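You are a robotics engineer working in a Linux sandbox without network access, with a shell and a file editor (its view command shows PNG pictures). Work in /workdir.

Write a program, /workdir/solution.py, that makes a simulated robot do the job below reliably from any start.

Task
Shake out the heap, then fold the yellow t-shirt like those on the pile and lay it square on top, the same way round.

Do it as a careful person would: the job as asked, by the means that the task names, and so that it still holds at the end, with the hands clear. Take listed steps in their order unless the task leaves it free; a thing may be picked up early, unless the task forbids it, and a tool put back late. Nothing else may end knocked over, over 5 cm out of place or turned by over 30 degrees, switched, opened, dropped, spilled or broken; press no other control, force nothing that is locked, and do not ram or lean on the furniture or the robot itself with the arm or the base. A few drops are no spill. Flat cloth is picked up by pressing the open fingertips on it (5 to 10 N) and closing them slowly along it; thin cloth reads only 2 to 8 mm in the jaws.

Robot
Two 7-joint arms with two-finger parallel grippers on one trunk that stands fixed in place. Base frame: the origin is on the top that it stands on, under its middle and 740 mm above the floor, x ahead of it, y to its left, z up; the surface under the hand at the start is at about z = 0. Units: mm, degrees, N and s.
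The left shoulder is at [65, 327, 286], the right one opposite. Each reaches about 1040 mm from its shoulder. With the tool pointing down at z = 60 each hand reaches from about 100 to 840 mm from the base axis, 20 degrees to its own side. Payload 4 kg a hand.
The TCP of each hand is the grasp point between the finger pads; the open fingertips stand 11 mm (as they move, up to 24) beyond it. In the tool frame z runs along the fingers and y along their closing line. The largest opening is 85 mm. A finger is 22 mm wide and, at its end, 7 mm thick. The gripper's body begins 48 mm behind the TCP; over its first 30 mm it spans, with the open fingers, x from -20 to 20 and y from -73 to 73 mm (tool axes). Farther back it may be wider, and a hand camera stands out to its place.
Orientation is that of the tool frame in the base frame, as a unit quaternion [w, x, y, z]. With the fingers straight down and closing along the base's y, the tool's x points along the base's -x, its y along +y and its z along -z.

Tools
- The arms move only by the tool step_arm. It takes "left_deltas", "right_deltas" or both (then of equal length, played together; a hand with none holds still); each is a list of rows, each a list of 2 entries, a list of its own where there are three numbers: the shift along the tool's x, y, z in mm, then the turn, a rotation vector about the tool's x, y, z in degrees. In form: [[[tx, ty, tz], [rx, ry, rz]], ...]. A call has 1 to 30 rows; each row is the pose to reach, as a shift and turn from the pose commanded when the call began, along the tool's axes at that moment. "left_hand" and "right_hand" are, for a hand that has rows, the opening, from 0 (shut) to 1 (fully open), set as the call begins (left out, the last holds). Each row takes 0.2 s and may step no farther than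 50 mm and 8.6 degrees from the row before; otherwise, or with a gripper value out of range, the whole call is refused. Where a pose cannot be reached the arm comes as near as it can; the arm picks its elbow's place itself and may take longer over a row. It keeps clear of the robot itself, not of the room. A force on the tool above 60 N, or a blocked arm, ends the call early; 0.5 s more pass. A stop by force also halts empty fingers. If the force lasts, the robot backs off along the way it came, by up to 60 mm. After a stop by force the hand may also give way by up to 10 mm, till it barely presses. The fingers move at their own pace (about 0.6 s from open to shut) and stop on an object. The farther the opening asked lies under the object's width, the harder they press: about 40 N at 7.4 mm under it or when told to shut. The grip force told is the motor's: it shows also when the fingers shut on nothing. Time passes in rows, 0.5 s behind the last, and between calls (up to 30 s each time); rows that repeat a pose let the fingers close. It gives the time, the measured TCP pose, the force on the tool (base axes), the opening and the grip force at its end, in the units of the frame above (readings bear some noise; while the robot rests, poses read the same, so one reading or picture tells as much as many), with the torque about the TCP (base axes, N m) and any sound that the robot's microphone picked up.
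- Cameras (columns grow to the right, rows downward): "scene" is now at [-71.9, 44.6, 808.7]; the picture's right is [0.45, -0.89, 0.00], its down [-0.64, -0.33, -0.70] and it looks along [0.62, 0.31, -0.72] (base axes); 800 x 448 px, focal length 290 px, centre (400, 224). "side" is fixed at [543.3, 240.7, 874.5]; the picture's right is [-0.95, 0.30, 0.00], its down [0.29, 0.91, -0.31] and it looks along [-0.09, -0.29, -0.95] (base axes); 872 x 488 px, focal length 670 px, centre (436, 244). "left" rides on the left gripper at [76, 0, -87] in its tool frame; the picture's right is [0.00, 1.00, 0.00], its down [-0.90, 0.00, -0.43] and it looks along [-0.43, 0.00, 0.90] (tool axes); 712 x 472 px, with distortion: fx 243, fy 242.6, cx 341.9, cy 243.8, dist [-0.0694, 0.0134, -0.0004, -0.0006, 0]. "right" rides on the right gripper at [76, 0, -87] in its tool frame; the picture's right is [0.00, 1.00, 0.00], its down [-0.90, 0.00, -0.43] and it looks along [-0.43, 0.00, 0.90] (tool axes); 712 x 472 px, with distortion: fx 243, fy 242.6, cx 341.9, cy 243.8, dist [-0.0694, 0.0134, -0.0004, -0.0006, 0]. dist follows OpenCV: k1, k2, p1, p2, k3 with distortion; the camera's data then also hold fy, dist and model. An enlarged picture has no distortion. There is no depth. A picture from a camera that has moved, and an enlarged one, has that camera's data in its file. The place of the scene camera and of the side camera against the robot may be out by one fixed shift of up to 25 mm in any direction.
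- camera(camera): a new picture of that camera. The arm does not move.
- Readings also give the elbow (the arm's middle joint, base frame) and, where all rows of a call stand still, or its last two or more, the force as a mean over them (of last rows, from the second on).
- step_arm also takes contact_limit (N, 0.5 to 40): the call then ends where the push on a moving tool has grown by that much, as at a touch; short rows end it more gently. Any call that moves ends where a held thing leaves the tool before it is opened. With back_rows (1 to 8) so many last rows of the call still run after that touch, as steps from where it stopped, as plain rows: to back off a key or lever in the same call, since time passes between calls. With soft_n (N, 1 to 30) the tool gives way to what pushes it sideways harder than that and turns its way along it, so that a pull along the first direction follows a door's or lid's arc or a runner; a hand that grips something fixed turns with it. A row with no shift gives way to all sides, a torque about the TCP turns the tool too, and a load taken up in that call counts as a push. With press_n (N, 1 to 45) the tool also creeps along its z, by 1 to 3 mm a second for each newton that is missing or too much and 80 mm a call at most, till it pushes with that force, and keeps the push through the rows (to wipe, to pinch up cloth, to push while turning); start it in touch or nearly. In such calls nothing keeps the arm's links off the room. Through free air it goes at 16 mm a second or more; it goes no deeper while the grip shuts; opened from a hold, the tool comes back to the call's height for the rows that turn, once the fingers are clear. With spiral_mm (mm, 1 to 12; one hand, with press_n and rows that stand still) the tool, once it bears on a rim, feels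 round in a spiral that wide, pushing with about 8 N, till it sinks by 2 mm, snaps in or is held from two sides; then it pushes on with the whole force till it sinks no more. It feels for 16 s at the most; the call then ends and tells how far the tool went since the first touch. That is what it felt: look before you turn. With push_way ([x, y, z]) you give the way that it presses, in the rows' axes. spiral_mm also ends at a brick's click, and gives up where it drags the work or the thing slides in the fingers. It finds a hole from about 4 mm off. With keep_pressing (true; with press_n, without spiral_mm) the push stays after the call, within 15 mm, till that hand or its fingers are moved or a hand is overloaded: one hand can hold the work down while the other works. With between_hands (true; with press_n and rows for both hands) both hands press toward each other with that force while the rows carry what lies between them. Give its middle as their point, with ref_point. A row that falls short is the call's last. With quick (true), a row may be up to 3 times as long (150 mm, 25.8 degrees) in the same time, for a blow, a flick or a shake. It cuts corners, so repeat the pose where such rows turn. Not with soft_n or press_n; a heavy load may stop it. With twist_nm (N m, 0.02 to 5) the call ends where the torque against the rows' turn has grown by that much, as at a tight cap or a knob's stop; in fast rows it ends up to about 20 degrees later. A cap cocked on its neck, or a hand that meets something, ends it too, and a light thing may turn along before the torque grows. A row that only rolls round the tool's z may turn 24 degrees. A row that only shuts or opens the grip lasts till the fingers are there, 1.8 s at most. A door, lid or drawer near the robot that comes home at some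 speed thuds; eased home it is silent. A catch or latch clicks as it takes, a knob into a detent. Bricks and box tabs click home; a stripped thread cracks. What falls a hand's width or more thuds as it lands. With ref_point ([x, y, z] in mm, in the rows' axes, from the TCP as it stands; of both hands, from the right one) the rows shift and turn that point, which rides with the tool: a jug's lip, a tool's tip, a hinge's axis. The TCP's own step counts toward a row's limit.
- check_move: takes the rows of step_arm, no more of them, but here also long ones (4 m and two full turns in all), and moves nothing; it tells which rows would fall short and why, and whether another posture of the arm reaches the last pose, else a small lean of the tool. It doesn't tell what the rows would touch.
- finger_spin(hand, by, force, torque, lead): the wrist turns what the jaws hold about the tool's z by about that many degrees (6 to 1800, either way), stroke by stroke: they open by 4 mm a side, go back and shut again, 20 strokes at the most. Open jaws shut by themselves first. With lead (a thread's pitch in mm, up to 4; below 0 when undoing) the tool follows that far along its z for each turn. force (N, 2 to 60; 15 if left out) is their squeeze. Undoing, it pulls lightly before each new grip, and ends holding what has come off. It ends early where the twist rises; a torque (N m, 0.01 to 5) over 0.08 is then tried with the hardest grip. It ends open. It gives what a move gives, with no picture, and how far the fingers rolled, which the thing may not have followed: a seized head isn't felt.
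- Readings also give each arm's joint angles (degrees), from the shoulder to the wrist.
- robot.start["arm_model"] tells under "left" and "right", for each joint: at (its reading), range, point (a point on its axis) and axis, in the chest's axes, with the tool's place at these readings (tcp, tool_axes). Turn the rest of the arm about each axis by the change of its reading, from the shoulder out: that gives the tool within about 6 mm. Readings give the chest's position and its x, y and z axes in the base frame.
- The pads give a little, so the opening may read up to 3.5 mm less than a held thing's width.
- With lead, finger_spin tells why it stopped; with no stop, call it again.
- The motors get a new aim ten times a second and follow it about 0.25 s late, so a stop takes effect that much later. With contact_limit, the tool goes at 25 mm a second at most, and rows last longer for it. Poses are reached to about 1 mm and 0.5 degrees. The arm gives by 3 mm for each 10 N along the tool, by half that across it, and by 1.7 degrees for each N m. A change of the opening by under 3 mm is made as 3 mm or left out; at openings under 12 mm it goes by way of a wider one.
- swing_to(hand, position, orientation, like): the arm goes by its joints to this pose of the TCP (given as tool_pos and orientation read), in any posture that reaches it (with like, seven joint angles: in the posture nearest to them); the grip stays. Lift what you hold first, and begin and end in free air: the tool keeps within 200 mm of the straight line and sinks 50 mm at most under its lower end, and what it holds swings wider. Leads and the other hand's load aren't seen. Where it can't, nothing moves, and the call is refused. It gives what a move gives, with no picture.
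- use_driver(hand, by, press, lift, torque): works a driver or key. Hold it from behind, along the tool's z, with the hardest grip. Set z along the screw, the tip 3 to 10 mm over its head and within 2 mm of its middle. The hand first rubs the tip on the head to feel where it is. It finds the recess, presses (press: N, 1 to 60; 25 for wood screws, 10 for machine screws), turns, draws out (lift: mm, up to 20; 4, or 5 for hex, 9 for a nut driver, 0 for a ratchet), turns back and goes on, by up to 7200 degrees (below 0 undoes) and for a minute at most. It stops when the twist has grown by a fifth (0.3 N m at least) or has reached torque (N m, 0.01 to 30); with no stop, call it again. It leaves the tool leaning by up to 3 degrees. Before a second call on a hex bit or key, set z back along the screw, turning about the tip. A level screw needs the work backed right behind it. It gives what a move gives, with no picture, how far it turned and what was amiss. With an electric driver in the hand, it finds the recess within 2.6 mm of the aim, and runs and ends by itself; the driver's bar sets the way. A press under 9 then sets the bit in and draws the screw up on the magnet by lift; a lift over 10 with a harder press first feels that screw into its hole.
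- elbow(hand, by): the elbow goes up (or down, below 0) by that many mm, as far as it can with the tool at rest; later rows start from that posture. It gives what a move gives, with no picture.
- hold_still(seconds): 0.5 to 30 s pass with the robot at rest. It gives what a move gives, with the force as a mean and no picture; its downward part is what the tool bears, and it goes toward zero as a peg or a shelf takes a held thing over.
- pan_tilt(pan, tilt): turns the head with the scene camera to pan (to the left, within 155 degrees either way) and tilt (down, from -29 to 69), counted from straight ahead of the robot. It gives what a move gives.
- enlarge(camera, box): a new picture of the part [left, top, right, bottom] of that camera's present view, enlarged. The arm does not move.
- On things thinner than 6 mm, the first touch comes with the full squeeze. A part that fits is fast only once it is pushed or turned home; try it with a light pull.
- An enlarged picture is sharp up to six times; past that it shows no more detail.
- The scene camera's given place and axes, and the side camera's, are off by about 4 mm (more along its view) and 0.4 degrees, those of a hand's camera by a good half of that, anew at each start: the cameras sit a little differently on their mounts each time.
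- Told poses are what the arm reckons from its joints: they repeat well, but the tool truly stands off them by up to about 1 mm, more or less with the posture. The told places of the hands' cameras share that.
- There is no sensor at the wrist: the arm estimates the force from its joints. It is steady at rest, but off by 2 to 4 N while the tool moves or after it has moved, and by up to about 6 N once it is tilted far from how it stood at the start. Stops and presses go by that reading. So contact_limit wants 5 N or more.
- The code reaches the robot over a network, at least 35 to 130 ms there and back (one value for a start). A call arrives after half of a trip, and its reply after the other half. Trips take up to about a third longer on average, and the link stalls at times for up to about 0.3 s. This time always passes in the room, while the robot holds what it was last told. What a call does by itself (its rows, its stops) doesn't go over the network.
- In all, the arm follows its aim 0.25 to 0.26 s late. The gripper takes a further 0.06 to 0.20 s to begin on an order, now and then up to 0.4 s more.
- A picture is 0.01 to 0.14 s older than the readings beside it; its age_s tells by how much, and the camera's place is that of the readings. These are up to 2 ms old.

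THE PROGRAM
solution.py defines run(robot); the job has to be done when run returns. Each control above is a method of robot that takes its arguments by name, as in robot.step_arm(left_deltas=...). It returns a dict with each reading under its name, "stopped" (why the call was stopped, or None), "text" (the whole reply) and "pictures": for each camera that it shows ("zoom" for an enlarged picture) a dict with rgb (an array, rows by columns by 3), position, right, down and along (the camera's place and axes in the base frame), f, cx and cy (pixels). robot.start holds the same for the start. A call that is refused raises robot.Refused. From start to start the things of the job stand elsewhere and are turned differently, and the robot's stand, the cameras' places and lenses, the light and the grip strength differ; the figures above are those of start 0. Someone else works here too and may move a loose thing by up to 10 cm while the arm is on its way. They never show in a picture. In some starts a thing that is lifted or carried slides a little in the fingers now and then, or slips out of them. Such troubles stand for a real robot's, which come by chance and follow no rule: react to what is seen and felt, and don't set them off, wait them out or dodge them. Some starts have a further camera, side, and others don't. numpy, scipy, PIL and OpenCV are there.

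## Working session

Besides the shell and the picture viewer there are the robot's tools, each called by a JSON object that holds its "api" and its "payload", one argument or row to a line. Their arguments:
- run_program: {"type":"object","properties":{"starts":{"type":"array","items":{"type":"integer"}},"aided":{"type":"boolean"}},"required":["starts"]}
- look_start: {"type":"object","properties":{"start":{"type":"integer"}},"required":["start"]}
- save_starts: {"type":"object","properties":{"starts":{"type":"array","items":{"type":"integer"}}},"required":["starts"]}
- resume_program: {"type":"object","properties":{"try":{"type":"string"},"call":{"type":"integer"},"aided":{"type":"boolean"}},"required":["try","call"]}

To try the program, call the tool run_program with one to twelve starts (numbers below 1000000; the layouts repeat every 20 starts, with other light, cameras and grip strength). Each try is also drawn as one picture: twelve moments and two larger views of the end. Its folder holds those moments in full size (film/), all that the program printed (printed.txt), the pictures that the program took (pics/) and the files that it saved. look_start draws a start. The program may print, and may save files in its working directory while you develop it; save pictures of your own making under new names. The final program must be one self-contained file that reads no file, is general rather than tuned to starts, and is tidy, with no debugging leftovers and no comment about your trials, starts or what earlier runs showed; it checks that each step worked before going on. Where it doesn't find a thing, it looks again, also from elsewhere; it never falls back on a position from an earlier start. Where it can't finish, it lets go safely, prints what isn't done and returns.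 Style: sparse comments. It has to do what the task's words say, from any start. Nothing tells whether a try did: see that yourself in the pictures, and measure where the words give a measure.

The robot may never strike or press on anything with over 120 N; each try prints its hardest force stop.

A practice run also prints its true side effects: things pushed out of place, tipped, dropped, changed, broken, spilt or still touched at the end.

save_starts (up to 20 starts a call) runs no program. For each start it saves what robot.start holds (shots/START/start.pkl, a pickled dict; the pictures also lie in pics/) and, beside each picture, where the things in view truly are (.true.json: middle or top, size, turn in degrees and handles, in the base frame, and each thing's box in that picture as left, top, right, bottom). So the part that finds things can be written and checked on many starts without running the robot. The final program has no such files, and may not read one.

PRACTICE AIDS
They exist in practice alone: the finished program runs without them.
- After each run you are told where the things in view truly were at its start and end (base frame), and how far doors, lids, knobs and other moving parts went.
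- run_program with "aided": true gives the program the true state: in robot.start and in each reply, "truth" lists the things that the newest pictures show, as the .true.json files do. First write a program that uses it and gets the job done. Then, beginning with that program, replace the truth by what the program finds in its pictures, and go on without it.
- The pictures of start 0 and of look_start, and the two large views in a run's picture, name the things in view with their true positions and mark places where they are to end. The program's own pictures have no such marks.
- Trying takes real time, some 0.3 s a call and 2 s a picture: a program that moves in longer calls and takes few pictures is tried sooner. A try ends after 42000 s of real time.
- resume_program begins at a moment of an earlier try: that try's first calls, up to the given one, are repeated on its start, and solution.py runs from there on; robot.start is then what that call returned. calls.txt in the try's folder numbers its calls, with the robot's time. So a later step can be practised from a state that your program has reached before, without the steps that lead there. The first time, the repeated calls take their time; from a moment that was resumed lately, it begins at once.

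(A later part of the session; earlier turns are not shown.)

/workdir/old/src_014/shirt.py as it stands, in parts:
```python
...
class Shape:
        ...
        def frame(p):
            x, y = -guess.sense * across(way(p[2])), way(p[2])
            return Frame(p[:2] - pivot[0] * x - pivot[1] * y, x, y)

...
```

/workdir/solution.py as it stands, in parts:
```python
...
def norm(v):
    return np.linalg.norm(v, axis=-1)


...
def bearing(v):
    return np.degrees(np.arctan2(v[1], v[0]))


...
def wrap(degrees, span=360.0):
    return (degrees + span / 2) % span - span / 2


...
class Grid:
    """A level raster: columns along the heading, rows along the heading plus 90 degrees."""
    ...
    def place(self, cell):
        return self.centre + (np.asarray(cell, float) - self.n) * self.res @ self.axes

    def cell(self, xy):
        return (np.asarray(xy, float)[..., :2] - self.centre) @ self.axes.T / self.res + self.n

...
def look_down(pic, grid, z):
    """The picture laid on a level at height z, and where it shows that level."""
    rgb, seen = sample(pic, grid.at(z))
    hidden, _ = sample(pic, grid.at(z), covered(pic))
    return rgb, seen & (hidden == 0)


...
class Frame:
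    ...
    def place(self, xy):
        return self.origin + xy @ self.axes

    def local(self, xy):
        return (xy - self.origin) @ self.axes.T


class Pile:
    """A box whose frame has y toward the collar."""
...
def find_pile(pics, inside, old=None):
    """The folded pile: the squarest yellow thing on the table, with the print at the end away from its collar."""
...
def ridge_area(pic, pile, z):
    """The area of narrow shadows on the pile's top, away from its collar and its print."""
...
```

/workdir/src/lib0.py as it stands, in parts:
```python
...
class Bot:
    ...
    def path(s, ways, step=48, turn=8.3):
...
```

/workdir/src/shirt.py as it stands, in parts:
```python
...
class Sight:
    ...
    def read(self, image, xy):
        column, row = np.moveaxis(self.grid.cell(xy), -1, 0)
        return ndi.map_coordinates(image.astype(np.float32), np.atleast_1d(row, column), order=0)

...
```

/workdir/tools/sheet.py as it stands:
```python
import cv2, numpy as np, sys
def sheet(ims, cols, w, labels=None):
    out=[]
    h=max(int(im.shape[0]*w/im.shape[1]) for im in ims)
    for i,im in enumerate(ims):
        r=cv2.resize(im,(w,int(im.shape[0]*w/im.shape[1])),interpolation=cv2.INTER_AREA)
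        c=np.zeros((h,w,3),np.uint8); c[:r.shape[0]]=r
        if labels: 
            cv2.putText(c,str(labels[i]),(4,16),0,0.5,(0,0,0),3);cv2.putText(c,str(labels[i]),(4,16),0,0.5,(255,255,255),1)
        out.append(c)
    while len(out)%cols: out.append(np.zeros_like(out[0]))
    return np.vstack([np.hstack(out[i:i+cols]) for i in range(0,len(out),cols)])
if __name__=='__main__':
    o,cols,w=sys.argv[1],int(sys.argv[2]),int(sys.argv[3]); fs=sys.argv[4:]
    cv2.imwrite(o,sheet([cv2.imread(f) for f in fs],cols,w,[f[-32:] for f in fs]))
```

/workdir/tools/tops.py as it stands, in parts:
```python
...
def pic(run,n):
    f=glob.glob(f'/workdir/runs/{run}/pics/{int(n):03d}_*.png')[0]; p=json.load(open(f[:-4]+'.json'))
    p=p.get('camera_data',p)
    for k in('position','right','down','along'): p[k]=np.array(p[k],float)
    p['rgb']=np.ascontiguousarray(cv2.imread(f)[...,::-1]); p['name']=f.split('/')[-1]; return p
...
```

```bash
cd /workdir; sed -n 870,916p solution.py; sed -n 1331,1550p solution.py
```

```text
class Halved:
    """The shirt as it lies folded in half: its frame has y from the crease to the collar's middle."""

    def __init__(self, sight, lay):
        self.sight, self.frame = sight, None
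        x, y = lay.local(sight.rim).T
        x, y = (c[(np.abs(x + PLEAT) < 60) & (np.abs(y) < 125)] for c in (x, y))
        self.mark = sight.print_near(lay(PRINT[1] - MIDDLE - PLEAT, 0))
        if self.mark is not None and len(x) > 40:
            slope, offset = stats.siegelslopes(x, y)
            up = unit(lay.x - slope * lay.y)
            frame = Frame(self.mark - up * ((self.mark - lay(offset, 0)) @ up), -across(up), up)
            neck = sight.neckline(frame, NECK - (0, MIDDLE))
            self.skew = 0 if neck is None else neck[0]
            self.frame = Frame(frame(self.skew, 0), frame.x, frame.y)
            local = self.frame.local(sight.points)
            self.length = np.percentile(local[np.abs(local[:, 0]) < SIDE_CREASE, 1], 99.7)

    def edge(self, y, half):
        return self.frame.place(np.linspace((-half, y), (half, y), 60))

    def neat(self):
        sight, frame = self.sight, self.frame
        if frame is None:
            return False
        x, y = frame.local(sight.points).T
        sides = frame.place(np.array([(side * (SIDE_CREASE + 22), y) for side in (1, -1) for y in range(15, 200, 10)]))
        plain = (np.abs(x) < SIDE_CREASE - 8) & (y > 12) & (y < 200) & (np.hypot(x, y - MIDDLE) > 82) & ((np.abs(x) > 70) | (y > 128))
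        wrinkled, narrow = np.mean(sight.rough[sight.cloth][plain] > .03), sight.read(sight.bare, sides).mean()
        crease, hem = sight.crossed(self.edge(0, SIDE_CREASE + 15), 9), sight.crossed(self.edge(self.length - 10, SIDE_CREASE), 16)
        return (abs(self.length - MIDDLE - 4) < 17 and abs(frame.local(self.mark)[1] + MIDDLE - PRINT[1]) < 16
                and abs(self.skew) < 22 and narrow < .1 and crease < .2 and hem < .4 and wrinkled < .1)
# ---------------------------------------------------------------- the job

ALONG_CREASE = 194.0, 20.0  # where the collar end's hand and the other one hold the halved shirt
# The hands' way over the pile that doubles both sides under: toward the held side, and above the pile's top.
TUCK = np.array([(110, 385), (0, 270), (-143, 215), (-55, 125), (55, 36), (88, 20)], float)
CRAMPED = 28.0  # where room is short, the farthest point lies this much nearer and higher
PARTS = [vec(x, y) for x in np.linspace(-BODY, BODY, 6) for y in np.linspace(0, 440, 7)] + [vec(-260, 350), vec(260, 350)]
WEIGHT = [point for point in Grid((0, MIDDLE), 300, 55).xy.reshape(-1, 2) if FLAT.outside(point) < 0]
RIM = np.vstack([np.linspace(a, b, int(norm(b - a) / 40) + 1, endpoint=False) for a, b in zip(OUTLINE, np.roll(OUTLINE, 1, 0))])
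DRAG, SLIDE = 520.0, 30.0
PATIENCE, ONE_FOLD = 850.0, 270.0  # seconds


    def collar_hand(self):
        return LEFT if self.room.pile.frame.y[1] > 0 else RIGHT

    def crease(self, frame, side, x, shift=0.0):
        """Both hands' places on a line along the frame's y, x to this side of its middle."""
        top = self.collar_hand()
        return {h: frame(0, y + shift) + across(frame.y) * side * x for h, y in zip((top, OTHER[top]), ALONG_CREASE)}

    def tuck_cost(self, side, far=TUCK[2, 0] + CRAMPED):
        frame = self.room.pile.frame
        high, low = (self.crease(frame, side, x, -MIDDLE / 2) for x in (far, 110))
        return sum(.2 * self.room.cost(('high', h), high[h]) + self.room.cost(('high', h), low[h]) * .3 for h in HANDS) + 3 * (across(frame.y)[0] * side > 0)

    def halve(self, shirt):
        """Takes the shirt up by its waist and lays it with the collar half on top; None if that cannot be done yet."""
        frame, waist = shirt.frame, shirt.waist()
        if waist is None:
            return None
        left, right = sorted(waist, key=lambda hold: -hold.place[1])
        level = Frame(vec(0, MIDDLE), vec(frame.sense, 0), vec(0, 1))
        plans = []
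        for side in (1, -1):
            spots, sense = self.crease(level, side * frame.sense, SIDE_CREASE), hanging(left.point, right.point).sense * frame.sense
            cost, lay = self.plan(left.point, right.point, [sense], [(spots[LEFT], spots[RIGHT])])
            plans.append((cost + self.tuck_cost(side), lay))
        lay = min(plans, key=lambda plan: plan[0])[1]
        if lay is None or self.reach_cost(left.place, right.place) > 20:
            return None
        self.let_go(shirt.lay)
        self.take_pair(left, right, lay)
        self.spread(lay, MIDDLE + 3, norm(left.point - right.point), shake=25)
        return lay

    def tuck_plan(self, frame, length, side, facings, splays, roll, cramped):
        """The cost of stacking by this side, the poses for the pinch, the way to above the pile, and the way down."""
        arms, pile, top = self.arms, self.room.pile.frame, self.collar_hand()
        turn, starts = wrap(bearing(pile.y) - bearing(frame.y)), self.crease(frame, side, SIDE_CREASE)
        path = TUCK + cramped * (np.arange(len(TUCK)) == 2)[:, None]
        cost, spots, tuck = self.reach_cost(starts[LEFT], starts[RIGHT]) + self.tuck_cost(side, path[2, 0]) + sum(splays) / 3 + cramped / 20, {}, [{} for _ in path]
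        for hand, facing, splay, inward in zip((top, OTHER[top]), facings, splays, (-1, 1)):
            # The pinch at the collar end must stay nearly upright to catch both layers.
            yaw, lean = bearing(frame.y) + facing, 5 if hand == top else splay
            places = [self.crease(pile, side, x, 5 - length / 2 - inward * 3)[hand] for x, _ in path]
            spots[hand] = self.stance(hand, starts[hand] + inward * frame.y * (lean - 5) / 3, [yaw], turn, places[-1], inward * lean * frame.y)
            cost += (wrap(spots[hand][3] - yaw) / 10) ** 2
            for poses, xy, (_, z) in zip(tuck, places, path):
                p = pose(xy + inward * pile.y * (lean - 5) / 3, self.room.top + z, spots[hand][3] + turn, inward * splay * pile.y)
                p = arms.rolled(hand, p, pile.y) if roll else p
                poses[hand] = aim = arms.reachable(hand, p)
                kink = norm(orientation(aim).inv().apply(vec(pile.y, 0)) - orientation(spots[hand]).inv().apply(vec(frame.y, 0)))
                cost += ((aim[3] - p[3]) / 14) ** 2 + norm(aim[4:]) / 100 + kink * (6 if z > 100 else 14)
                # Cloth hangs to the side that the fingers lean to.
                aim[:2] -= pile.x * (pile.x @ aim[4:]) * min(p[2] / 600, .35)
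            cost += norm(np.diff([poses[hand][4:] for poses in tuck], axis=0)).sum() / 80
            slid = tuck[-1][hand] + pose(across(pile.y) * side * SLIDE, 0, 0)
            cost += short(min(arms.from_mast(hand, p) for p in (tuck[2][hand], slid)), 25)
        start, span = middle(spots) - across(frame.y) * side * 50, norm(apart(spots))
        carry = [abreast(spots, start, 250, span)]
        carry += [abreast(spots, start + (middle(tuck[0]) - start) * k, tuck[0][top][2] + 15, span, turn * k) for k in np.linspace(0, 1, 6)[:-1]]
        return cost, side, spots, carry + tuck[:1], tuck

    def stack(self, frame, length):
        """Takes both layers at one side's crease, and doubles both sides under as it lays the shirt on the pile."""
        arms, pile, top = self.arms, self.room.pile, self.collar_hand()
        choices = itertools.product((1, -1), itertools.product((0, 180), repeat=2), ((8, 7), (8, 12), (8, 17), (18, 17)), (False, True), (0, CRAMPED))
        best = 100, None
        for cost, side, spots, carry, tuck in sorted((self.tuck_plan(frame, length, *choice) for choice in choices), key=lambda plan: plan[0]):
            if cost < best[0]:
                gap = arms.least_gap(spots, *carry, *tuck)
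                best = min(best, (cost + short(gap, 30) + 100 * (gap < 4), side, spots, carry, tuck), key=lambda plan: plan[0])
        if best[1] is None:
            return False
        _, side, spots, carry, tuck = best
        self.pinch(spots, {top: -frame.y, OTHER[top]: frame.y}, thickness=6)
        self.go(*carry, step=70)
        self.over_pile = True
        for hand in HANDS:
            arms.raise_elbow(hand)
        self.go(*tuck[:1] * 3, *tuck[1:3], step=30)
        self.go(*tuck[3:], step=34)
        self.release(slide=across(pile.frame.y) * side * SLIDE, opening=28, rise=1)
        self.pat()
        return True

    def pat(self):
        """Presses down the two corners at which the creases cross."""
        arms, frame = self.arms, self.room.pile.frame
        hand = self.nearest_hand(frame(0, -80))
        self.go({OTHER[hand]: self.rest(OTHER[hand])}, step=100)
        for x in (-82, 82):
            spots = [at_height(self.stance(hand, frame(x, -85), bearing(frame.x) + turns), self.room.top + 14) for turns in (vec(0, 180), vec(90, 270))]
            spot = max(spots, key=lambda p: min(arms.from_mast(hand, p), 25))
            self.go({hand: at_height(spot, self.room.top + 80)}, step=70, grip={hand: 30})
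            self.go({hand: spot}, {hand: spot}, step=25)
            self.go({hand: at_height(spot, self.room.top + 80)})

    def stacked(self):
        """Whether the pile is now higher by one shirt, square, hardly larger, and smooth on top."""
        pile, pics = self.room.pile, self.view_pile()
        stack = find_pile(pics, self.room.inside, Pile(*pile.frame.origin, bearing(pile.frame.y), *pile.size, pile.height + 18))
        if stack is None:
            return False
        turn, offset = wrap(bearing(stack.frame.y) - bearing(pile.frame.y)), pile.frame.local(stack.frame.origin)
        ridges = np.mean([ridge_area(pic, stack, min(stack.height, self.room.top + 23)) for pic in pics])
        flaw = max(abs(turn) / 5, *np.abs(offset) / 16, *(stack.size - pile.size) / 30, abs(stack.frame.local(stack.mark)[0]) / 21,
                   stack.sticking_out / 17, np.sqrt(ridges / 450))
        if stack.height < self.room.top + 4:
            return False
        if 1 < flaw < 2 and self.arms.now['time'] > PATIENCE - ONE_FOLD:
            raise Stuck('the stacked shirt is not quite neat')
        return flaw <= 1

    # ---- the whole job

    def shake_out(self):
        """From a hold by one hand, goes from end to end until the hands have a sleeve and the hem, and lays the shirt out by them."""
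        self.over_pile, self.lays = False, 0
        while len(self.gripping) == 1:
            (hand,) = self.gripping
            self.take_tail()
            if self.corner[hand] is SHOULDER and len(self.gripping) == 2:
                self.drop(hand)
        shirt = self.spread_by_ends(max(HANDS, key=lambda h: self.corner[h][1]))
        return shirt, shirt.face_up()

    def take_anew(self, shirt):
        """Gets one hand on a sure corner, or else on the shirt's middle; a hold is not kept twice running."""
        holds = self.holds(shirt)
        held = [hold for hold in holds if hold.hand and hold.flaw < 3 and shirt.fit > .9]
        self.held_on = bool(held) and not self.held_on
        if self.held_on:
            self.corner[held[0].hand] = held[0].point
            return
        self.let_go(shirt.lay)
        self.take_corner([hold for hold in holds if not hold.hand and (hold.point[1] < 50 or hold.flat and hold.point[1] > MIDDLE)])
        if not self.gripping:
            centre = shirt.flap(vec(0, MIDDLE))(0, MIDDLE) if shirt.fit > .85 else shirt.sight.points.mean(0)
            self.take_middle(shirt.sight, centre, shirt.lay.y)

    def advance(self, shirt, face_up):
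        """One more step from the way the shirt lies; gives the way it lies then, or None once it is on the pile."""
        lay = self.halve(shirt) if face_up else None
        if lay is not None:
            self.measure_pile()
            halved = Halved(self.look(lay(100, 0), 6), lay)
            if halved.neat() and self.stack(halved.frame, halved.length):
                return None
            self.vary()
            shirt = Shirt(halved.sight, lay, norm(WAIST[0] - WAIST[1]), tuple(WAIST))
            face_up = shirt.face_up()
        self.lays += 1
        choice = self.best_pair(shirt, face_up) if self.lays <= 3 and shirt.fit > .86 else None
        if choice is None:
            self.vary()
            self.take_anew(shirt)
            return self.shake_out()
        left, right, lay, up = choice
        if not (left.hand or right.hand):
            self.let_go(shirt.lay)
        depth = hanging(left.point, right.point).local(OUTLINE)[:, 0].max()
        self.take_pair(left, right, lay)
        self.corner = {h: hold.point if hold.flaw < 3 else None for h, hold in zip(HANDS, (left, right))}
        taut = left.flat and right.flat and self.span() > norm(left.point - right.point) - 30
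        span = self.spread(lay, depth, self.span() if taut else None)
        shirt = Shirt(self.look(lay(depth / 2, 0)), lay, span, (left.point, right.point))
        return shirt, shirt.face_up(up)

    def vary(self):
        """Lets chance into the plans, so that what has failed is not repeated in just the same way."""
        self.room.whim, self.plans = min(self.room.whim + 2, 8), {}

    def recover(self):
        """Brings the arms back to their usual posture, with at most one of them holding the shirt."""
        arms = self.arms
        self.vary()
        self.gripping = {h for h in self.gripping if arms.width(h) > 1}
        if len(self.gripping) == 2:
            hand = max(HANDS, key=arms.swivel)
            self.gripping.remove(hand)
            arms.move(grip={hand: 45})
        away = unit(apart(arms.pose)) * np.clip((300 - self.span()) / 2, 0, 70)
        arms.move({h: p + pose(away if h == LEFT else -away, max(280 - p[2], 0), 0) for h, p in arms.pose.items()}, step=70)
        for hand in sorted(HANDS, key=lambda h: -arms.least_gap({}, {h: self.rest(h)})):
            if hand not in self.gripping or arms.swivel(hand) > 45:
                arms.move({hand: self.rest(hand)}, step=70)
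            arms.settle(hand, 45)

    def work(self):
        heap = Sight(self.survey()[1:], self.room, (450, 0), 35, 700).points
        felt, state = False, None
        while True:
            try:
                if self.over_pile and not self.gripping and self.stacked():
                    return
                if self.arms.now['time'] > PATIENCE:
                    raise Stuck('the shirt is not folded and stacked')
                if not felt:
                    felt = True
                    self.feel_pile()
                if len(heap) > 1000:
                    heap, centre = [], heap.mean(0)
                    self.take_heap(centre)
                if not (state or self.gripping):
                    self.take_anywhere()
                state = self.advance(*state) if state else self.shake_out()
            except (Lost, self.arms.robot.Refused) as trouble:
                state = None
                self.recover()

    def withdraw(self):
        """Puts down whatever is still held, and takes the hands clear one after the other."""
        arms, held = self.arms, list(self.gripping)
        self.gripping = set()
        if held:
            arms.move({h: arms.at(h, z=min(arms.pose[h][2], 120)) for h in held}, contact_limit=15)
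            arms.move(grip={h: 60 for h in held})
        for hand in HANDS:
            arms.move({hand: arms.at(hand, z=max(arms.pose[hand][2], 250))}, {hand: self.rest(hand)}, step=100)
```

View /workdir/runs/023_start403/film.png

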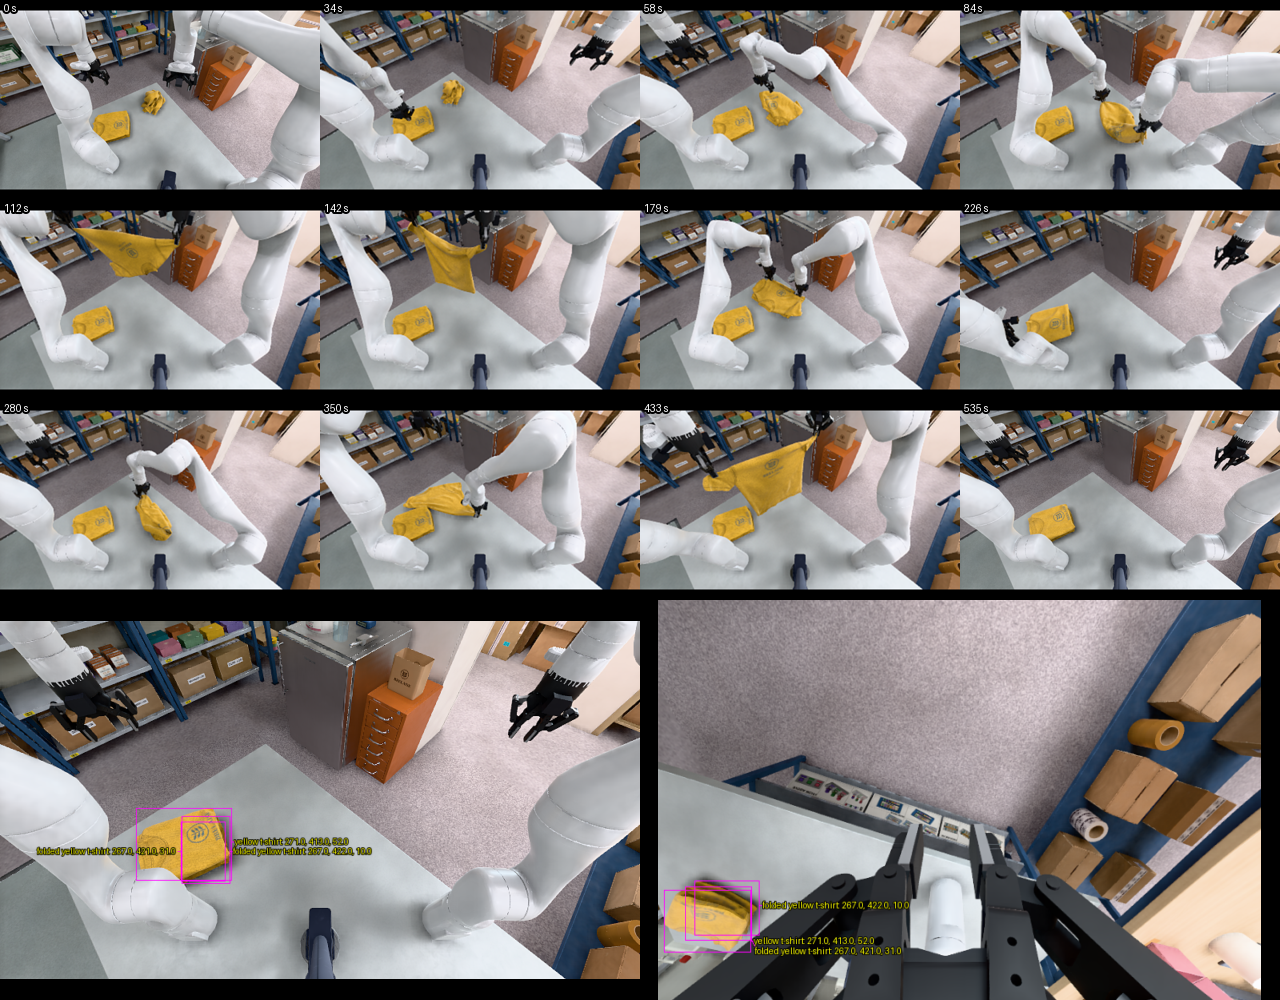

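View /workdir/runs/024_start409/film.png

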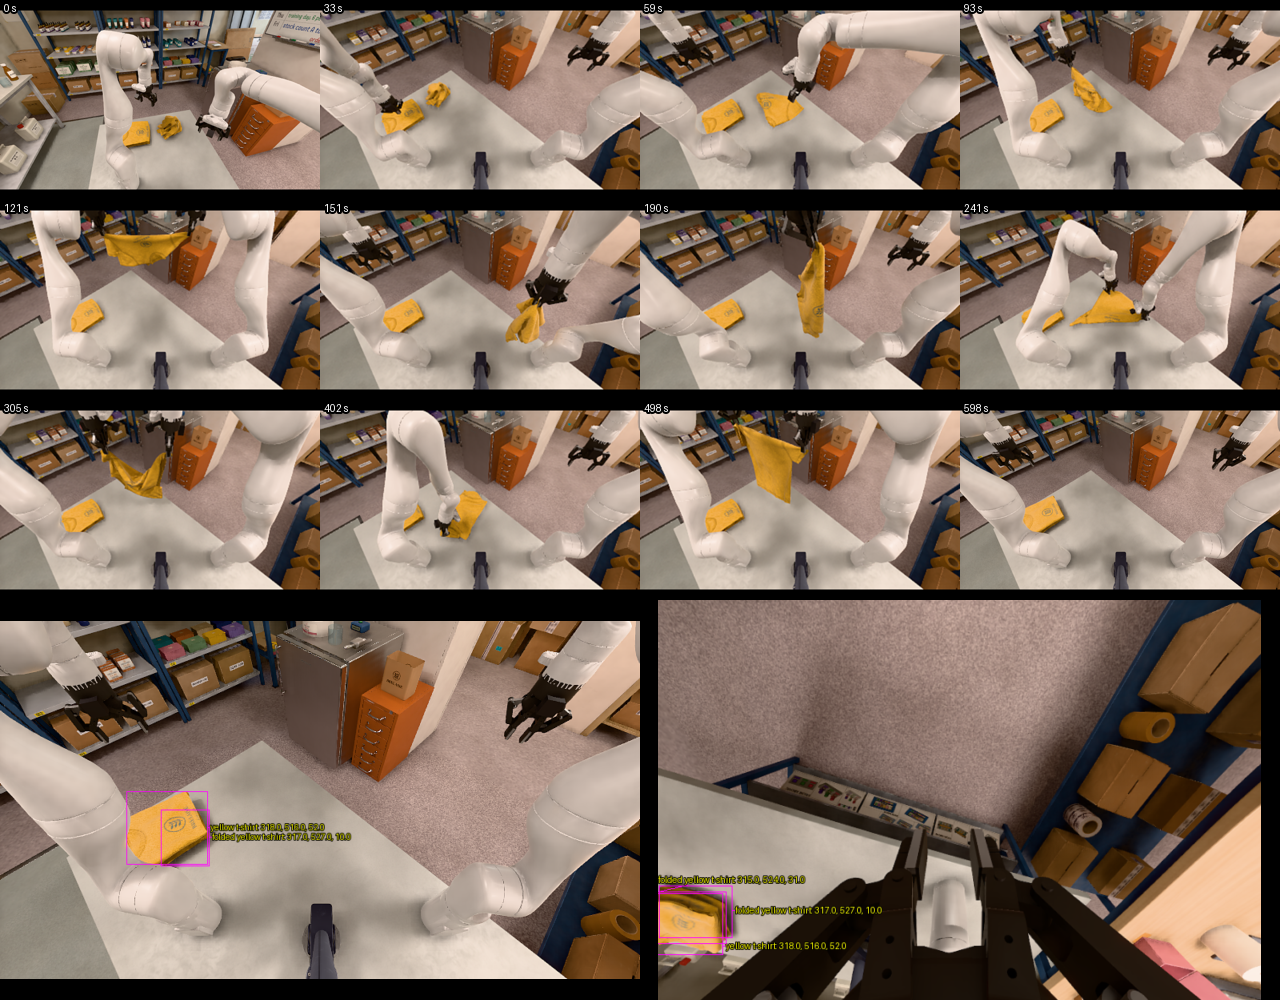

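```bash
cd /workdir; sed -n 440,557p solution.py; sed -n 944,1028p solution.py; cat tools/tops.py; cat tools/final2.py; ls runs/024_start412/pics | tail -24; ls -ld --time-style=full-iso runs/02[234]_start*; ls tools
```

```text
# ---------------------------------------------------------------- table and pile

class Frame:
    """Level axes, of either handedness."""

    def __init__(self, origin, x, y):
        self.origin, self.x, self.y, self.axes = origin, x, y, np.array([x, y])
        self.sense = np.sign(across(x) @ y)

    def __call__(self, x, y):
        return self.origin + x * self.x + y * self.y

    def place(self, xy):
        return self.origin + xy @ self.axes

    def local(self, xy):
        return (xy - self.origin) @ self.axes.T


class Pile:
    """A box whose frame has y toward the collar."""

    def __init__(self, x, y, heading, width, length, height):
        self.frame = Frame(vec(x, y), way(heading - 90), way(heading))
        self.size, self.height = vec(width, length), height
        self.mark, self.sticking_out = None, 0.0

    def distance(self, xy):
        beyond = np.abs(self.frame.local(xy)) - self.size / 2
        return norm(np.maximum(beyond, 0)) + np.minimum(beyond.max(-1), 0)

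    def sight_gap(self, eye, xy, z=0.0):
        """How far the lines from the eye to these places at height z pass beside the pile."""
        levels = (eye[2] - np.linspace(8, self.height, 4)) / (eye[2] - z)
        return np.min([self.distance(eye[:2] + (xy - eye[:2]) * k) for k in levels], 0)


def solid(mask, radius):
    return morph(ndi.binary_fill_holes(morph(mask, cv2.MORPH_CLOSE, radius)), cv2.MORPH_OPEN, 1)


def ink(rgb, cloth, res):
    """How strongly each cell of the cloth is printed on: darker and greyer than the cloth around it."""
    usual = cv2.medianBlur(rgb, 2 * int(22 / res) + 1).astype(np.float32) + 5
    rgb = rgb.astype(np.float32) + 5
    greyer = cv2.GaussianBlur(rgb[..., 2] / rgb[..., 0] - usual[..., 2] / usual[..., 0], (0, 0), 2.5 / res)
    darker = 1 - rgb[..., 0] / usual[..., 0]
    return morph(cloth, cv2.MORPH_ERODE, 9 / res) * np.clip((darker - .04) / .06, 0, 1) * np.clip((greyer - .005 - .15 * darker) / .015, 0, 1)


def find_pile(pics, inside, old=None):
    """The folded pile: the squarest yellow thing on the table, with the print at the end away from its collar."""
    grid = Grid((350, 0), 800, 4) if old is None else Grid(old.frame.origin, 280, 4)
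    views = [look_down(pic, grid, 35) for pic in pics]
    shown = sum(seen * 1.0 for _, seen in views)
    cloth = sum((solid(yellow(rgb), 1) & seen) * 1.0 for rgb, seen in views) > .7 * shown
    depth = ndi.distance_transform_edt(solid(cloth & (inside(grid.xy) > 0), 1)) * grid.res
    cores, count = ndi.label(depth > 65)
    best = (.8, None)
    for core in range(1, count + 1):
        blob = (ndi.distance_transform_edt(cores != core) * grid.res < 90) & (depth > 0)
        box = cv2.minAreaRect(grid.xy[morph(blob, cv2.MORPH_OPEN, 4)].astype(np.float32))
        if min(box[1]) > 165:
            best = max(best, (blob.sum() * grid.res ** 2 / np.prod(np.add(box[1], grid.res)), box), key=lambda b: b[0])
    if best[1] is None:
        return None
    centre, (length, width), heading = best[1]
    return fit_pile(pics, Pile(*centre, heading, width, length, 40 if old is None else old.height))


def fit_pile(pics, guess):
    """Takes the height from the print's parallax, the box from its outline, and the way round from the print's place."""
    grid = Grid(guess.frame.origin, 240, 2)
    rims, prints = [], []
    for pic in filter(on_hand, pics):
        eye = vec(pic['position'])
        rgb, seen = look_down(pic, grid, guess.height)
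        cloth = solid(yellow(rgb), 2)
        rim = grid.xy[cloth & ~morph(cloth, cv2.MORPH_ERODE, 1) & morph(seen, cv2.MORPH_ERODE, 3)][::3]
        rims.append((eye, rim[np.abs(guess.sight_gap(eye, rim, guess.height)) < 25]))
        top = guess.distance(grid.xy) < -5
        if (cloth & seen)[top].mean() > .85:
            prints.append((eye, cv2.GaussianBlur(ink(rgb, cloth & seen & top, grid.res), (0, 0), 1.2)))
    if not prints or sum(len(rim) for _, rim in rims) < 100 or max(p.sum() for _, p in prints) < 5:
        return None

    def printed(z):
        cells = [grid.cell(eye[:2] + (grid.xy - eye[:2]) * (eye[2] - guess.height) / (eye[2] - z)) for eye, _ in prints]
        return np.array([cv2.remap(p, c.astype(np.float32), None, cv2.INTER_LINEAR) for (_, p), c in zip(prints, cells)])

    def agreement(z):
        layers = printed(z)
        return (layers.sum(0) ** 2).sum() / (layers ** 2).sum()

    def misfit(p):
        return vec(*[Pile(*p, height).sight_gap(eye, rim, guess.height) for eye, rim in rims])

    height = guess.height if len(prints) < 2 else max(np.arange(16, 90, 2.0), key=agreement)
    start = vec(guess.frame.origin, bearing(guess.frame.y), guess.size)
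    x, y, heading, width, length = box = optimize.least_squares(misfit, start, loss='cauchy', f_scale=5, max_nfev=25).x
    mark = grid.xy.reshape(-1, 2)[cv2.GaussianBlur(printed(height).sum(0), (0, 0), 12).argmax()]
    quarter = int(np.round(wrap(bearing(vec(x, y) - mark) - heading) / 90))
    pile = Pile(x, y, heading + 90 * quarter, *((length, width) if quarter % 2 else (width, length)), height)
    pile.mark, pile.sticking_out = mark, np.percentile(misfit(box), 99)
    return pile


def ridge_area(pic, pile, z):
    """The area of narrow shadows on the pile's top, away from its collar and its print."""
    grid = Grid(pile.frame.origin, 140, 2, bearing(pile.frame.x))
    rgb, seen = look_down(pic, grid, z)
    cloth = solid(yellow(rgb), 2) & seen
    printed = morph(cv2.GaussianBlur(ink(rgb, cloth, grid.res), (0, 0), 1) > .25, cv2.MORPH_DILATE, 3)
    plain = morph(cloth, cv2.MORPH_ERODE, 3) & ~printed & (pile.distance(grid.xy) < -6) & (pile.frame.local(grid.xy)[..., 1] < 30)
    shade = cv2.GaussianBlur(np.log(rgb[..., 0].astype(np.float32) + 5), (0, 0), 1)
    return (cv2.morphologyEx(shade, cv2.MORPH_BLACKHAT, disc(6))[plain] > .08).sum() * grid.res ** 2

    def survey(self):
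        arms = self.arms
        for hand in HANDS:
            arms.swing(hand, arms.plain(hand, arms.shoulder[hand][:2] + (330, 0), 420))
        arms.now = arms.robot.pan_tilt(pan=0, tilt=55)
        pics = [arms.picture('scene')]
        for x, y in ((330, 300), (640, 200), (400, 520), (450, 130)):
            arms.move({LEFT: arms.viewpoint(LEFT, vec(x, y), 450), RIGHT: arms.viewpoint(RIGHT, vec(x, -y), 450)}, step=100)
            pics += [arms.picture(hand) for hand in HANDS]
            if len(pics) >= 5:
                self.room = Room(find_table(pics), arms)
                pile = find_pile(pics, self.room.inside)
                if pile is not None:
                    self.room.top = pile.height + 15
                    self.note_pile(pile)
                    return pics
        raise Stuck('the pile was not found')

    def feel_pile(self):
        """Takes the pile's height from a light touch."""
        arms, pile = self.arms, self.room.pile
        hand = self.nearest_hand(pile.frame.origin)
        spot = arms.plain(hand, pile.frame.origin, pile.height + 35)
        self.go({hand: at_height(spot, 250), OTHER[hand]: self.rest(OTHER[hand])}, {hand: spot}, step=70, grip={hand: 0})
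        if not arms.move({hand: arms.at(hand, z=8)}, contact_limit=6):
            self.room.top = arms.tip(hand)[2]
        self.go({hand: arms.at(hand, z=250)}, step=100)

    def note_pile(self, pile):
        self.room.put_pile(pile)
        self.plans = {}

    def view(self, centre, aside=130):
        """Pictures from above this place, by the hands that are free."""
        arms, pics = self.arms, []
        if self.gripping:
            (holder,) = self.gripping
            hand = OTHER[holder]
            centre = centre + 50 * unit(centre - arms.pose[holder][:2])
            stops = [{hand: arms.viewpoint(hand, centre + k * way(arms.heading(hand, centre)), beside=arms.pose[holder])} for k in (-110, 70)]
        else:
            stops = [{h: arms.viewpoint(h, centre + (0, aside * s)) for h, s in zip(HANDS, (1, -1))}]
        for stop in stops:
            self.go(stop, step=100, grip={h: 85 for h in stop})
            pics += [arms.picture(hand) for hand in stop]
        self.watch_pile(pics)
        return pics

    def look(self, centre, z=3):
        sight = Sight(self.view(centre), self.room, centre, z)
        if len(sight.points) < 500:
            raise Lost('the shirt is not where it was laid')
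        return sight

    def watch_pile(self, pics):
        """Finds the pile anew if bare table shows where it stood."""
        pile = self.room.pile
        grid = Grid(pile.frame.origin, 170, 4)
        top = pile.distance(grid.xy) < -12
        views = [look_down(pic, grid, pile.height) for pic in pics]
        bare = [(top & seen & ~solid(yellow(rgb), 1)).sum() / top.sum() for rgb, seen in views if seen[top].mean() > .6]
        if bare and min(bare) > .06 and not self.gripping:
            self.measure_pile()

    def view_pile(self):
        """Pictures from above the pile's two sides."""
        arms, frame = self.arms, self.room.pile.frame
        near = self.nearest_hand(frame.origin)
        pics = []
        self.go({OTHER[near]: self.rest(OTHER[near])}, step=100)
        for aside in (-110, 110):
            self.go({near: arms.viewpoint(near, frame(aside, 0), 340)}, step=100, grip={near: 85})
            pics.append(arms.picture(near))
        return pics

    def measure_pile(self):
        old = self.room.pile
        pile = find_pile(self.view_pile(), self.room.inside, old)
        if pile is not None and np.abs(pile.size - old.size).max() < 16:
            if norm(pile.frame.origin - old.frame.origin) > 20:
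                self.note_pile(pile)
            self.room.pile = pile

    # ---- gripping

"tops.py out run n1,n2 n3,n4 ... : merged top views (x up, y left). options c=x,y h=half r=res z= cols="
import sys,glob,json,numpy as np,cv2; sys.path[:0]=['/workdir','/workdir/tools']
import solution as S
from sheet import sheet
def pic(run,n):
    f=glob.glob(f'/workdir/runs/{run}/pics/{int(n):03d}_*.png')[0]; p=json.load(open(f[:-4]+'.json'))
    p=p.get('camera_data',p)
    for k in('position','right','down','along'): p[k]=np.array(p[k],float)
    p['rgb']=np.ascontiguousarray(cv2.imread(f)[...,::-1]); p['name']=f.split('/')[-1]; return p
def top(pics,c,h,r,z):
    g=S.Grid(c,h,r); best=np.full(g.xy.shape[:2],np.inf); im=np.zeros(g.xy.shape[:2]+(3,),np.uint8)
    for p in pics:
        rgb,seen=S.look_down(p,g,z); a=S.norm(g.xy-p['position'][:2]); t=seen&(a<best); best[t]=a[t]; im[t]=rgb[t]
    im=np.ascontiguousarray(im[::-1,::-1].transpose(1,0,2)[...,::-1])
    for k in range(-1000,1200,100):
        for j in range(-1000,1200,100):
            cv2.circle(im,(int((c[1]+h-j)/r),int((c[0]+h-k)/r)),1,(255,0,0),-1)
    return im
def pairs(run):
    L=sorted(f.split('/')[-1] for f in glob.glob(f'/workdir/runs/{run}/pics/*.png')); out=[]
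    for a,b in zip(L,L[1:]):
        if 'left' in a and 'right' in b and int(b[:3])==int(a[:3])+1 and pic(run,a[:3])['position'][2]>300: out.append((a[:3],b[:3]))
    return out
if __name__=='__main__':
    o=dict(c='420,30',h=380,r=1.3,z=4,cols=3); ims=[]; lab=[]
    for a in sys.argv[2:]:
        if '=' in a: k,v=a.split('='); o[k]=v; continue
        if '_start' in a: run=a; continue
        for ns in (pairs(run)[2:] if a=='all' else [pairs(run)[int(a)]] if a[0]=='-' else [a.split(',')]):
            ims.append(top([pic(run,n) for n in ns],[float(v) for v in o['c'].split(',')],float(o['h']),float(o['r']),float(o['z']))); lab.append(run[4:]+' '+','.join(ns))
    cv2.imwrite(sys.argv[1],sheet(ims,int(o['cols']),ims[0].shape[1],lab))
"final2.py out run:x,y ...: the last two pictures of each run, cropped round the pile"
import sys,glob,cv2,numpy as np; sys.path[:0]=['/workdir','/workdir/tools']
import solution as S; from tops import pic; from sheet import sheet
ims=[];lab=[]
for a in sys.argv[2:]:
    a,xy=a.split(':'); c=S.vec(*map(float,xy.split(',')),55)
    for f in sorted(glob.glob(f'/workdir/runs/{a}/pics/*.png'))[-2:]:
        p=pic(a,f.split('/')[-1][:3]); u,v=S.project(p,c); r=190*p['f']/((c-p['position'])@p['along']); k=200/r
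        ims.append(cv2.warpAffine(p['rgb'][...,::-1],np.array([[k,0,200-k*u],[0,k,190-k*v]]),(400,380),flags=cv2.INTER_CUBIC)); lab.append(a[9:]+' '+p['name'])
cv2.imwrite(sys.argv[1],sheet(ims,4,400,lab))
042_left.json
042_left.png
056_right.json
056_right.png
076_left.json
076_left.png
078_left.json
078_left.png
100_left.json
100_left.png
101_right.json
101_right.png
119_left.json
119_left.png
121_left.json
121_left.png
124_left.json
124_left.png
125_right.json
125_right.png
148_left.json
148_left.png
150_left.json
150_left.png
drwxr-xr-x 4 agent agent 4096 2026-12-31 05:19:49.008274798 +0000 runs/022_start360
drwxr-xr-x 4 agent agent 4096 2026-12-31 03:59:11.288070751 +0000 runs/022_start361
drwxr-xr-x 4 agent agent 4096 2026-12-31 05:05:17.752238050 +0000 runs/022_start362
drwxr-xr-x 4 agent agent 4096 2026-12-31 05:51:55.056356035 +0000 runs/022_start364
drwxr-xr-x 4 agent agent 4096 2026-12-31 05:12:31.252256334 +0000 runs/022_start366
drwxr-xr-x 4 agent agent 4096 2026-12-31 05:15:51.120264764 +0000 runs/022_start370
drwxr-xr-x 4 agent agent 4096 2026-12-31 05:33:14.772308783 +0000 runs/022_start372
drwxr-xr-x 4 agent agent 4096 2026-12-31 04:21:29.400127190 +0000 runs/022_start374
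drwxr-xr-x 4 agent agent 4096 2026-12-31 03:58:29.412068984 +0000 runs/022_start377
drwxr-xr-x 4 agent agent 4096 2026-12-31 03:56:28.284063875 +0000 runs/022_start379
drwxr-xr-x 4 agent agent 4096 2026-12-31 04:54:10.612209911 +0000 runs/022_start382
drwxr-xr-x 4 agent agent 4096 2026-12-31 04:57:54.704219363 +0000 runs/022_start399
drwxr-xr-x 4 agent agent 4096 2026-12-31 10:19:05.749637553 +0000 runs/023_start403
drwxr-xr-x 4 agent agent 4096 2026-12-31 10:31:08.601668042 +0000 runs/023_start404
drwxr-xr-x 4 agent agent 4096 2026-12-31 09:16:21.268873404 +0000 runs/023_start405
drwxr-xr-x 4 agent agent 4096 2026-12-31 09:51:36.781568003 +0000 runs/023_start406
drwxr-xr-x 4 agent agent 4096 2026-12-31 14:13:14.366230100 +0000 runs/024_start407
drwxr-xr-x 4 agent agent 4096 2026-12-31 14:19:06.934244971 +0000 runs/024_start408
drwxr-xr-x 4 agent agent 4096 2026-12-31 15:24:27.178410321 +0000 runs/024_start409
drwxr-xr-x 4 agent agent 4096 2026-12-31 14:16:08.566237448 +0000 runs/024_start410
drwxr-xr-x 4 agent agent 4096 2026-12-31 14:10:45.886223838 +0000 runs/024_start411
drwxr-xr-x 4 agent agent 4096 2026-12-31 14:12:21.678227878 +0000 runs/024_start412
allsim.sh
brief.sh
cases.pkl
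cases.py
choices.py
coll.py
crease.py
crop.py
drift.py
emu.py
ends.py
env.py
final.py
final2.py
fits.py
fitview.py
geo.py
heights.py
landing.py
layouts.py
lays.py
look1.py
looks.py
mock.py
packets.py
pinches.py
plans.py
plans2.py
reach.py
sheet.py
shots.py
sim.py
simx.py
story.sh
sub.py
t_lay.py
t_mock.py
t_pile.py
t_table.py
t_table2.py
tables.pkl
tails.py
tails2.py
tops.py
tuckfilm.py
variants.py
```

```bash
cd /workdir; cat > tools/verdicts.py <<'E'
"verdicts.py out run...: the pile as measured before stacking and after it, for each stack in these runs"
import sys,glob,cv2,numpy as np; sys.path[:0]=['/workdir','/workdir/tools']
import solution as S; from tops import pic; from sheet import sheet
def files(run): return sorted(f.split('/')[-1] for f in glob.glob(f'/workdir/runs/{run}/pics/*.png'))
def pileviews(run):
    L=files(run); P=[pic(run,f[:3]) for f in L]; out=[]
    for a,b in zip(P,P[1:]):
        if a['name'][4:]==b['name'][4:] and int(b['name'][:3])-int(a['name'][:3])==2 and 'scene' not in a['name'] and abs(S.norm(a['position'][:2]-b['position'][:2])-220)<75 and a['position'][2]<450: out.append((a,b))
    return out
if __name__=='__main__':
  ims=[];lab=[]
  for run in sys.argv[2:]:
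    V=pileviews(run); inside=lambda xy:np.ones(xy.shape[:-1])
    before,after=V[-2],V[-1]
    c=(before[0]['position'][:2]+before[1]['position'][:2])/2
    pile=S.find_pile(before,inside,S.Pile(*c,0,200,220,42))
    if pile is None: print(run,'no pile'); continue
    st=S.find_pile(after,inside,S.Pile(*pile.frame.origin,S.bearing(pile.frame.y),*pile.size,pile.height+18))
    if st is None: print(run,'no stack'); continue
    print(run,[p['name'][:3] for p in before+after],'pile',pile.frame.origin.round(),pile.size.round(),pile.height,pile.frame.local(pile.mark).round(),'| turn %.1f'%S.wrap(S.bearing(st.frame.y)-S.bearing(pile.frame.y)),'off',pile.frame.local(st.frame.origin).round(),'size',(st.size-pile.size).round(),'h',st.height,'mark',pile.frame.local(st.mark).round(),st.frame.local(st.mark).round(),'out %.0f'%st.sticking_out,'ridge',[S.ridge_area(p,st,min(st.height,pile.height+23)) for p in after])
    for p in after:
        g=S.Grid(pile.frame.origin,190,1,S.bearing(pile.frame.x)); rgb,seen=S.look_down(p,g,st.height); im=np.ascontiguousarray(rgb[...,::-1])
        for P,col in((pile,(255,0,0)),(st,(0,0,255))):
            cv2.polylines(im,[g.cell(P.frame.place(np.array([(1,1),(1,-1),(-1,-1),(-1,1)])*P.size/2)).round().astype(np.int32)],True,col,1)
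        ims.append(im[::-1].copy()); lab.append(run[9:]+' '+p['name'])
  cv2.imwrite(sys.argv[1],sheet(ims,4,380,lab))
E
python3 tools/verdicts.py /tmp/v.png $(ls runs | grep '^02[34]_'); python3 tools/tops.py /tmp/t.png 024_start412 all cols=3 c=430,60 h=420 r=1.6
```

```text
Traceback (most recent call last):
  File "/workdir/tools/verdicts.py", line 14, in <module>
    before,after=V[-2],V[-1]
                 ~^^^^
IndexError: list index out of range
```

```bash
cd /workdir; python3 - <<'E'
import sys; sys.path[:0]=['/workdir','/workdir/tools']
from verdicts import *
for run in ('023_start403','024_start412'):
    for f in files(run)[-10:]:
        p=pic(run,f[:3]); print(run,f,p['position'].round(),p['along'].round(2))
E
```

```text
023_start403 242_left.png [465. 271. 525.] [-0.24  0.03 -0.97]
023_start403 244_left.png [641. 244. 524.] [-0.23  0.03 -0.97]
023_start403 260_left.png [453. 269. 524.] [-0.23  0.04 -0.97]
023_start403 261_right.png [451.   8. 524.] [-0.18 -0.15 -0.97]
023_start403 277_left.png [382. 458. 428.] [-0.61 -0.25 -0.75]
023_start403 280_left.png [371. 467. 465.] [-0.22 -0.09 -0.97]
023_start403 282_left.png [363. 212. 524.] [-0.22  0.08 -0.97]
023_start403 283_right.png [364. -51. 524.] [-0.17 -0.16 -0.97]
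023_start403 306_left.png [382. 459. 427.] [-0.61 -0.25 -0.75]
023_start403 308_left.png [372. 470. 463.] [-0.22 -0.1  -0.97]
024_start412 076_left.png [355.  29. 524.] [-0.16  0.16 -0.97]
024_start412 078_left.png [ 481. -101.  524.] [-0.16  0.17 -0.97]
024_start412 100_left.png [502. 108. 525.] [-0.21  0.11 -0.97]
024_start412 101_right.png [ 500. -151.  526.] [-0.22 -0.09 -0.97]
024_start412 119_left.png [328. 175. 448.] [-0.4   0.23 -0.89]
024_start412 121_left.png [438. 310. 465.] [-0.23  0.02 -0.97]
024_start412 124_left.png [417.  38. 524.] [-0.18  0.15 -0.97]
024_start412 125_right.png [ 416. -224.  525.] [-0.22 -0.07 -0.97]
024_start412 148_left.png [333. 182. 448.] [-0.4   0.22 -0.89]
024_start412 150_left.png [438. 321. 465.] [-0.24  0.   -0.97]
```

```bash
cd /workdir; python3 - <<'E'
s=open('tools/verdicts.py').read()
s=s.replace(" and abs(S.norm(a['position'][:2]-b['position'][:2])-220)<75 and a['position'][2]<450"," and max(a['position'][2],b['position'][2])<500").replace("int(b['name'][:3])-int(a['name'][:3])==2","int(b['name'][:3])-int(a['name'][:3])<=4")
s=s.replace("c=(before[0]['position'][:2]+before[1]['position'][:2])/2","c=np.mean([(p['position']+p['along']*(45-p['position'][2])/p['along'][2])[:2] for p in before],0)")
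open('tools/verdicts.py','w').write(s)
E
python3 tools/verdicts.py /tmp/v.png $(ls runs | grep '^02[34]_'); python3 tools/tops.py /tmp/t.png 024_start412 all cols=3 c=430,60 h=420 r=1.6
```

```text
023_start403 ['277', '280', '306', '308'] pile [272. 422.] [190. 214.] 50.0 [ -4. -48.] | turn -0.2 off [5. 1.] size [-2.  4.] h 88.0 mark [ 18. -51.] [ 13. -52.] out 6 ridge [np.int64(32), np.int64(32)]
023_start404 ['286', '288', '312', '315'] pile [177. 129.] [199. 226.] 40.0 [ -8. -50.] | turn 0.3 off [-3.  6.] size [12. 10.] h 70.0 mark [ -5. -43.] [ -2. -49.] out 8 ridge [np.int64(36), np.int64(36)]
023_start405 ['114', '116', '143', '145'] pile [222. 154.] [203. 229.] 34.0 [ -4. -54.] | turn 2.0 off [-1. -3.] size [19.  7.] h 62.0 mark [  5. -47.] [  5. -44.] out 11 ridge [np.int64(292), np.int64(172)]
023_start406 ['228', '230', '255', '257'] pile [ 591. -194.] [204. 226.] 32.0 [ -4. -56.] | turn 1.2 off [ 1. -6.] size [4. 6.] h 64.0 mark [ -1. -56.] [ -4. -49.] out 6 ridge [np.int64(72), np.int64(36)]
024_start407 ['116', '118', '147', '149'] pile [285. 391.] [203. 229.] 32.0 [ -6. -52.] | turn -0.2 off [-1.  7.] size [18. 10.] h 62.0 mark [ -9. -46.] [ -8. -53.] out 8 ridge [np.int64(0), np.int64(200)]
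024_start408 ['127', '129', '157', '160'] pile [216. 203.] [198. 226.] 38.0 [ -5. -48.] | turn 0.8 off [0. 1.] size [10. 18.] h 66.0 mark [ -9. -43.] [-10. -43.] out 12 ridge [np.int64(32), np.int64(16)]
024_start409 ['311', '313', '339', '341'] pile [316. 524.] [201. 225.] 36.0 [ -5. -52.] | turn -3.7 off [-3. -3.] size [12.  7.] h 62.0 mark [-19. -49.] [-13. -47.] out 8 ridge [np.int64(20), np.int64(264)]
024_start410 ['118', '120', '150', '152'] pile [367. 377.] [202. 227.] 30.0 [ -6. -53.] | turn 1.0 off [-2.  9.] size [ 7. 20.] h 58.0 mark [ -2. -47.] [ -1. -56.] out 6 ridge [np.int64(0), np.int64(0)]
024_start411 ['112', '115', '144', '146'] pile [285. 461.] [194. 216.] 48.0 [ -6. -49.] | turn -1.1 off [-3.  1.] size [19. 18.] h 66.0 mark [ -3. -54.] [  1. -55.] out 6 ridge [np.int64(8), np.int64(80)]
024_start412 ['119', '121', '148', '150'] pile [336. 277.] [202. 225.] 40.0 [ -3. -54.] | turn -2.5 off [  1. -10.] size [-4. 10.] h 84.0 mark [ 16. -44.] [ 16. -33.] out 13 ridge [np.int64(0), np.int64(108)]
```

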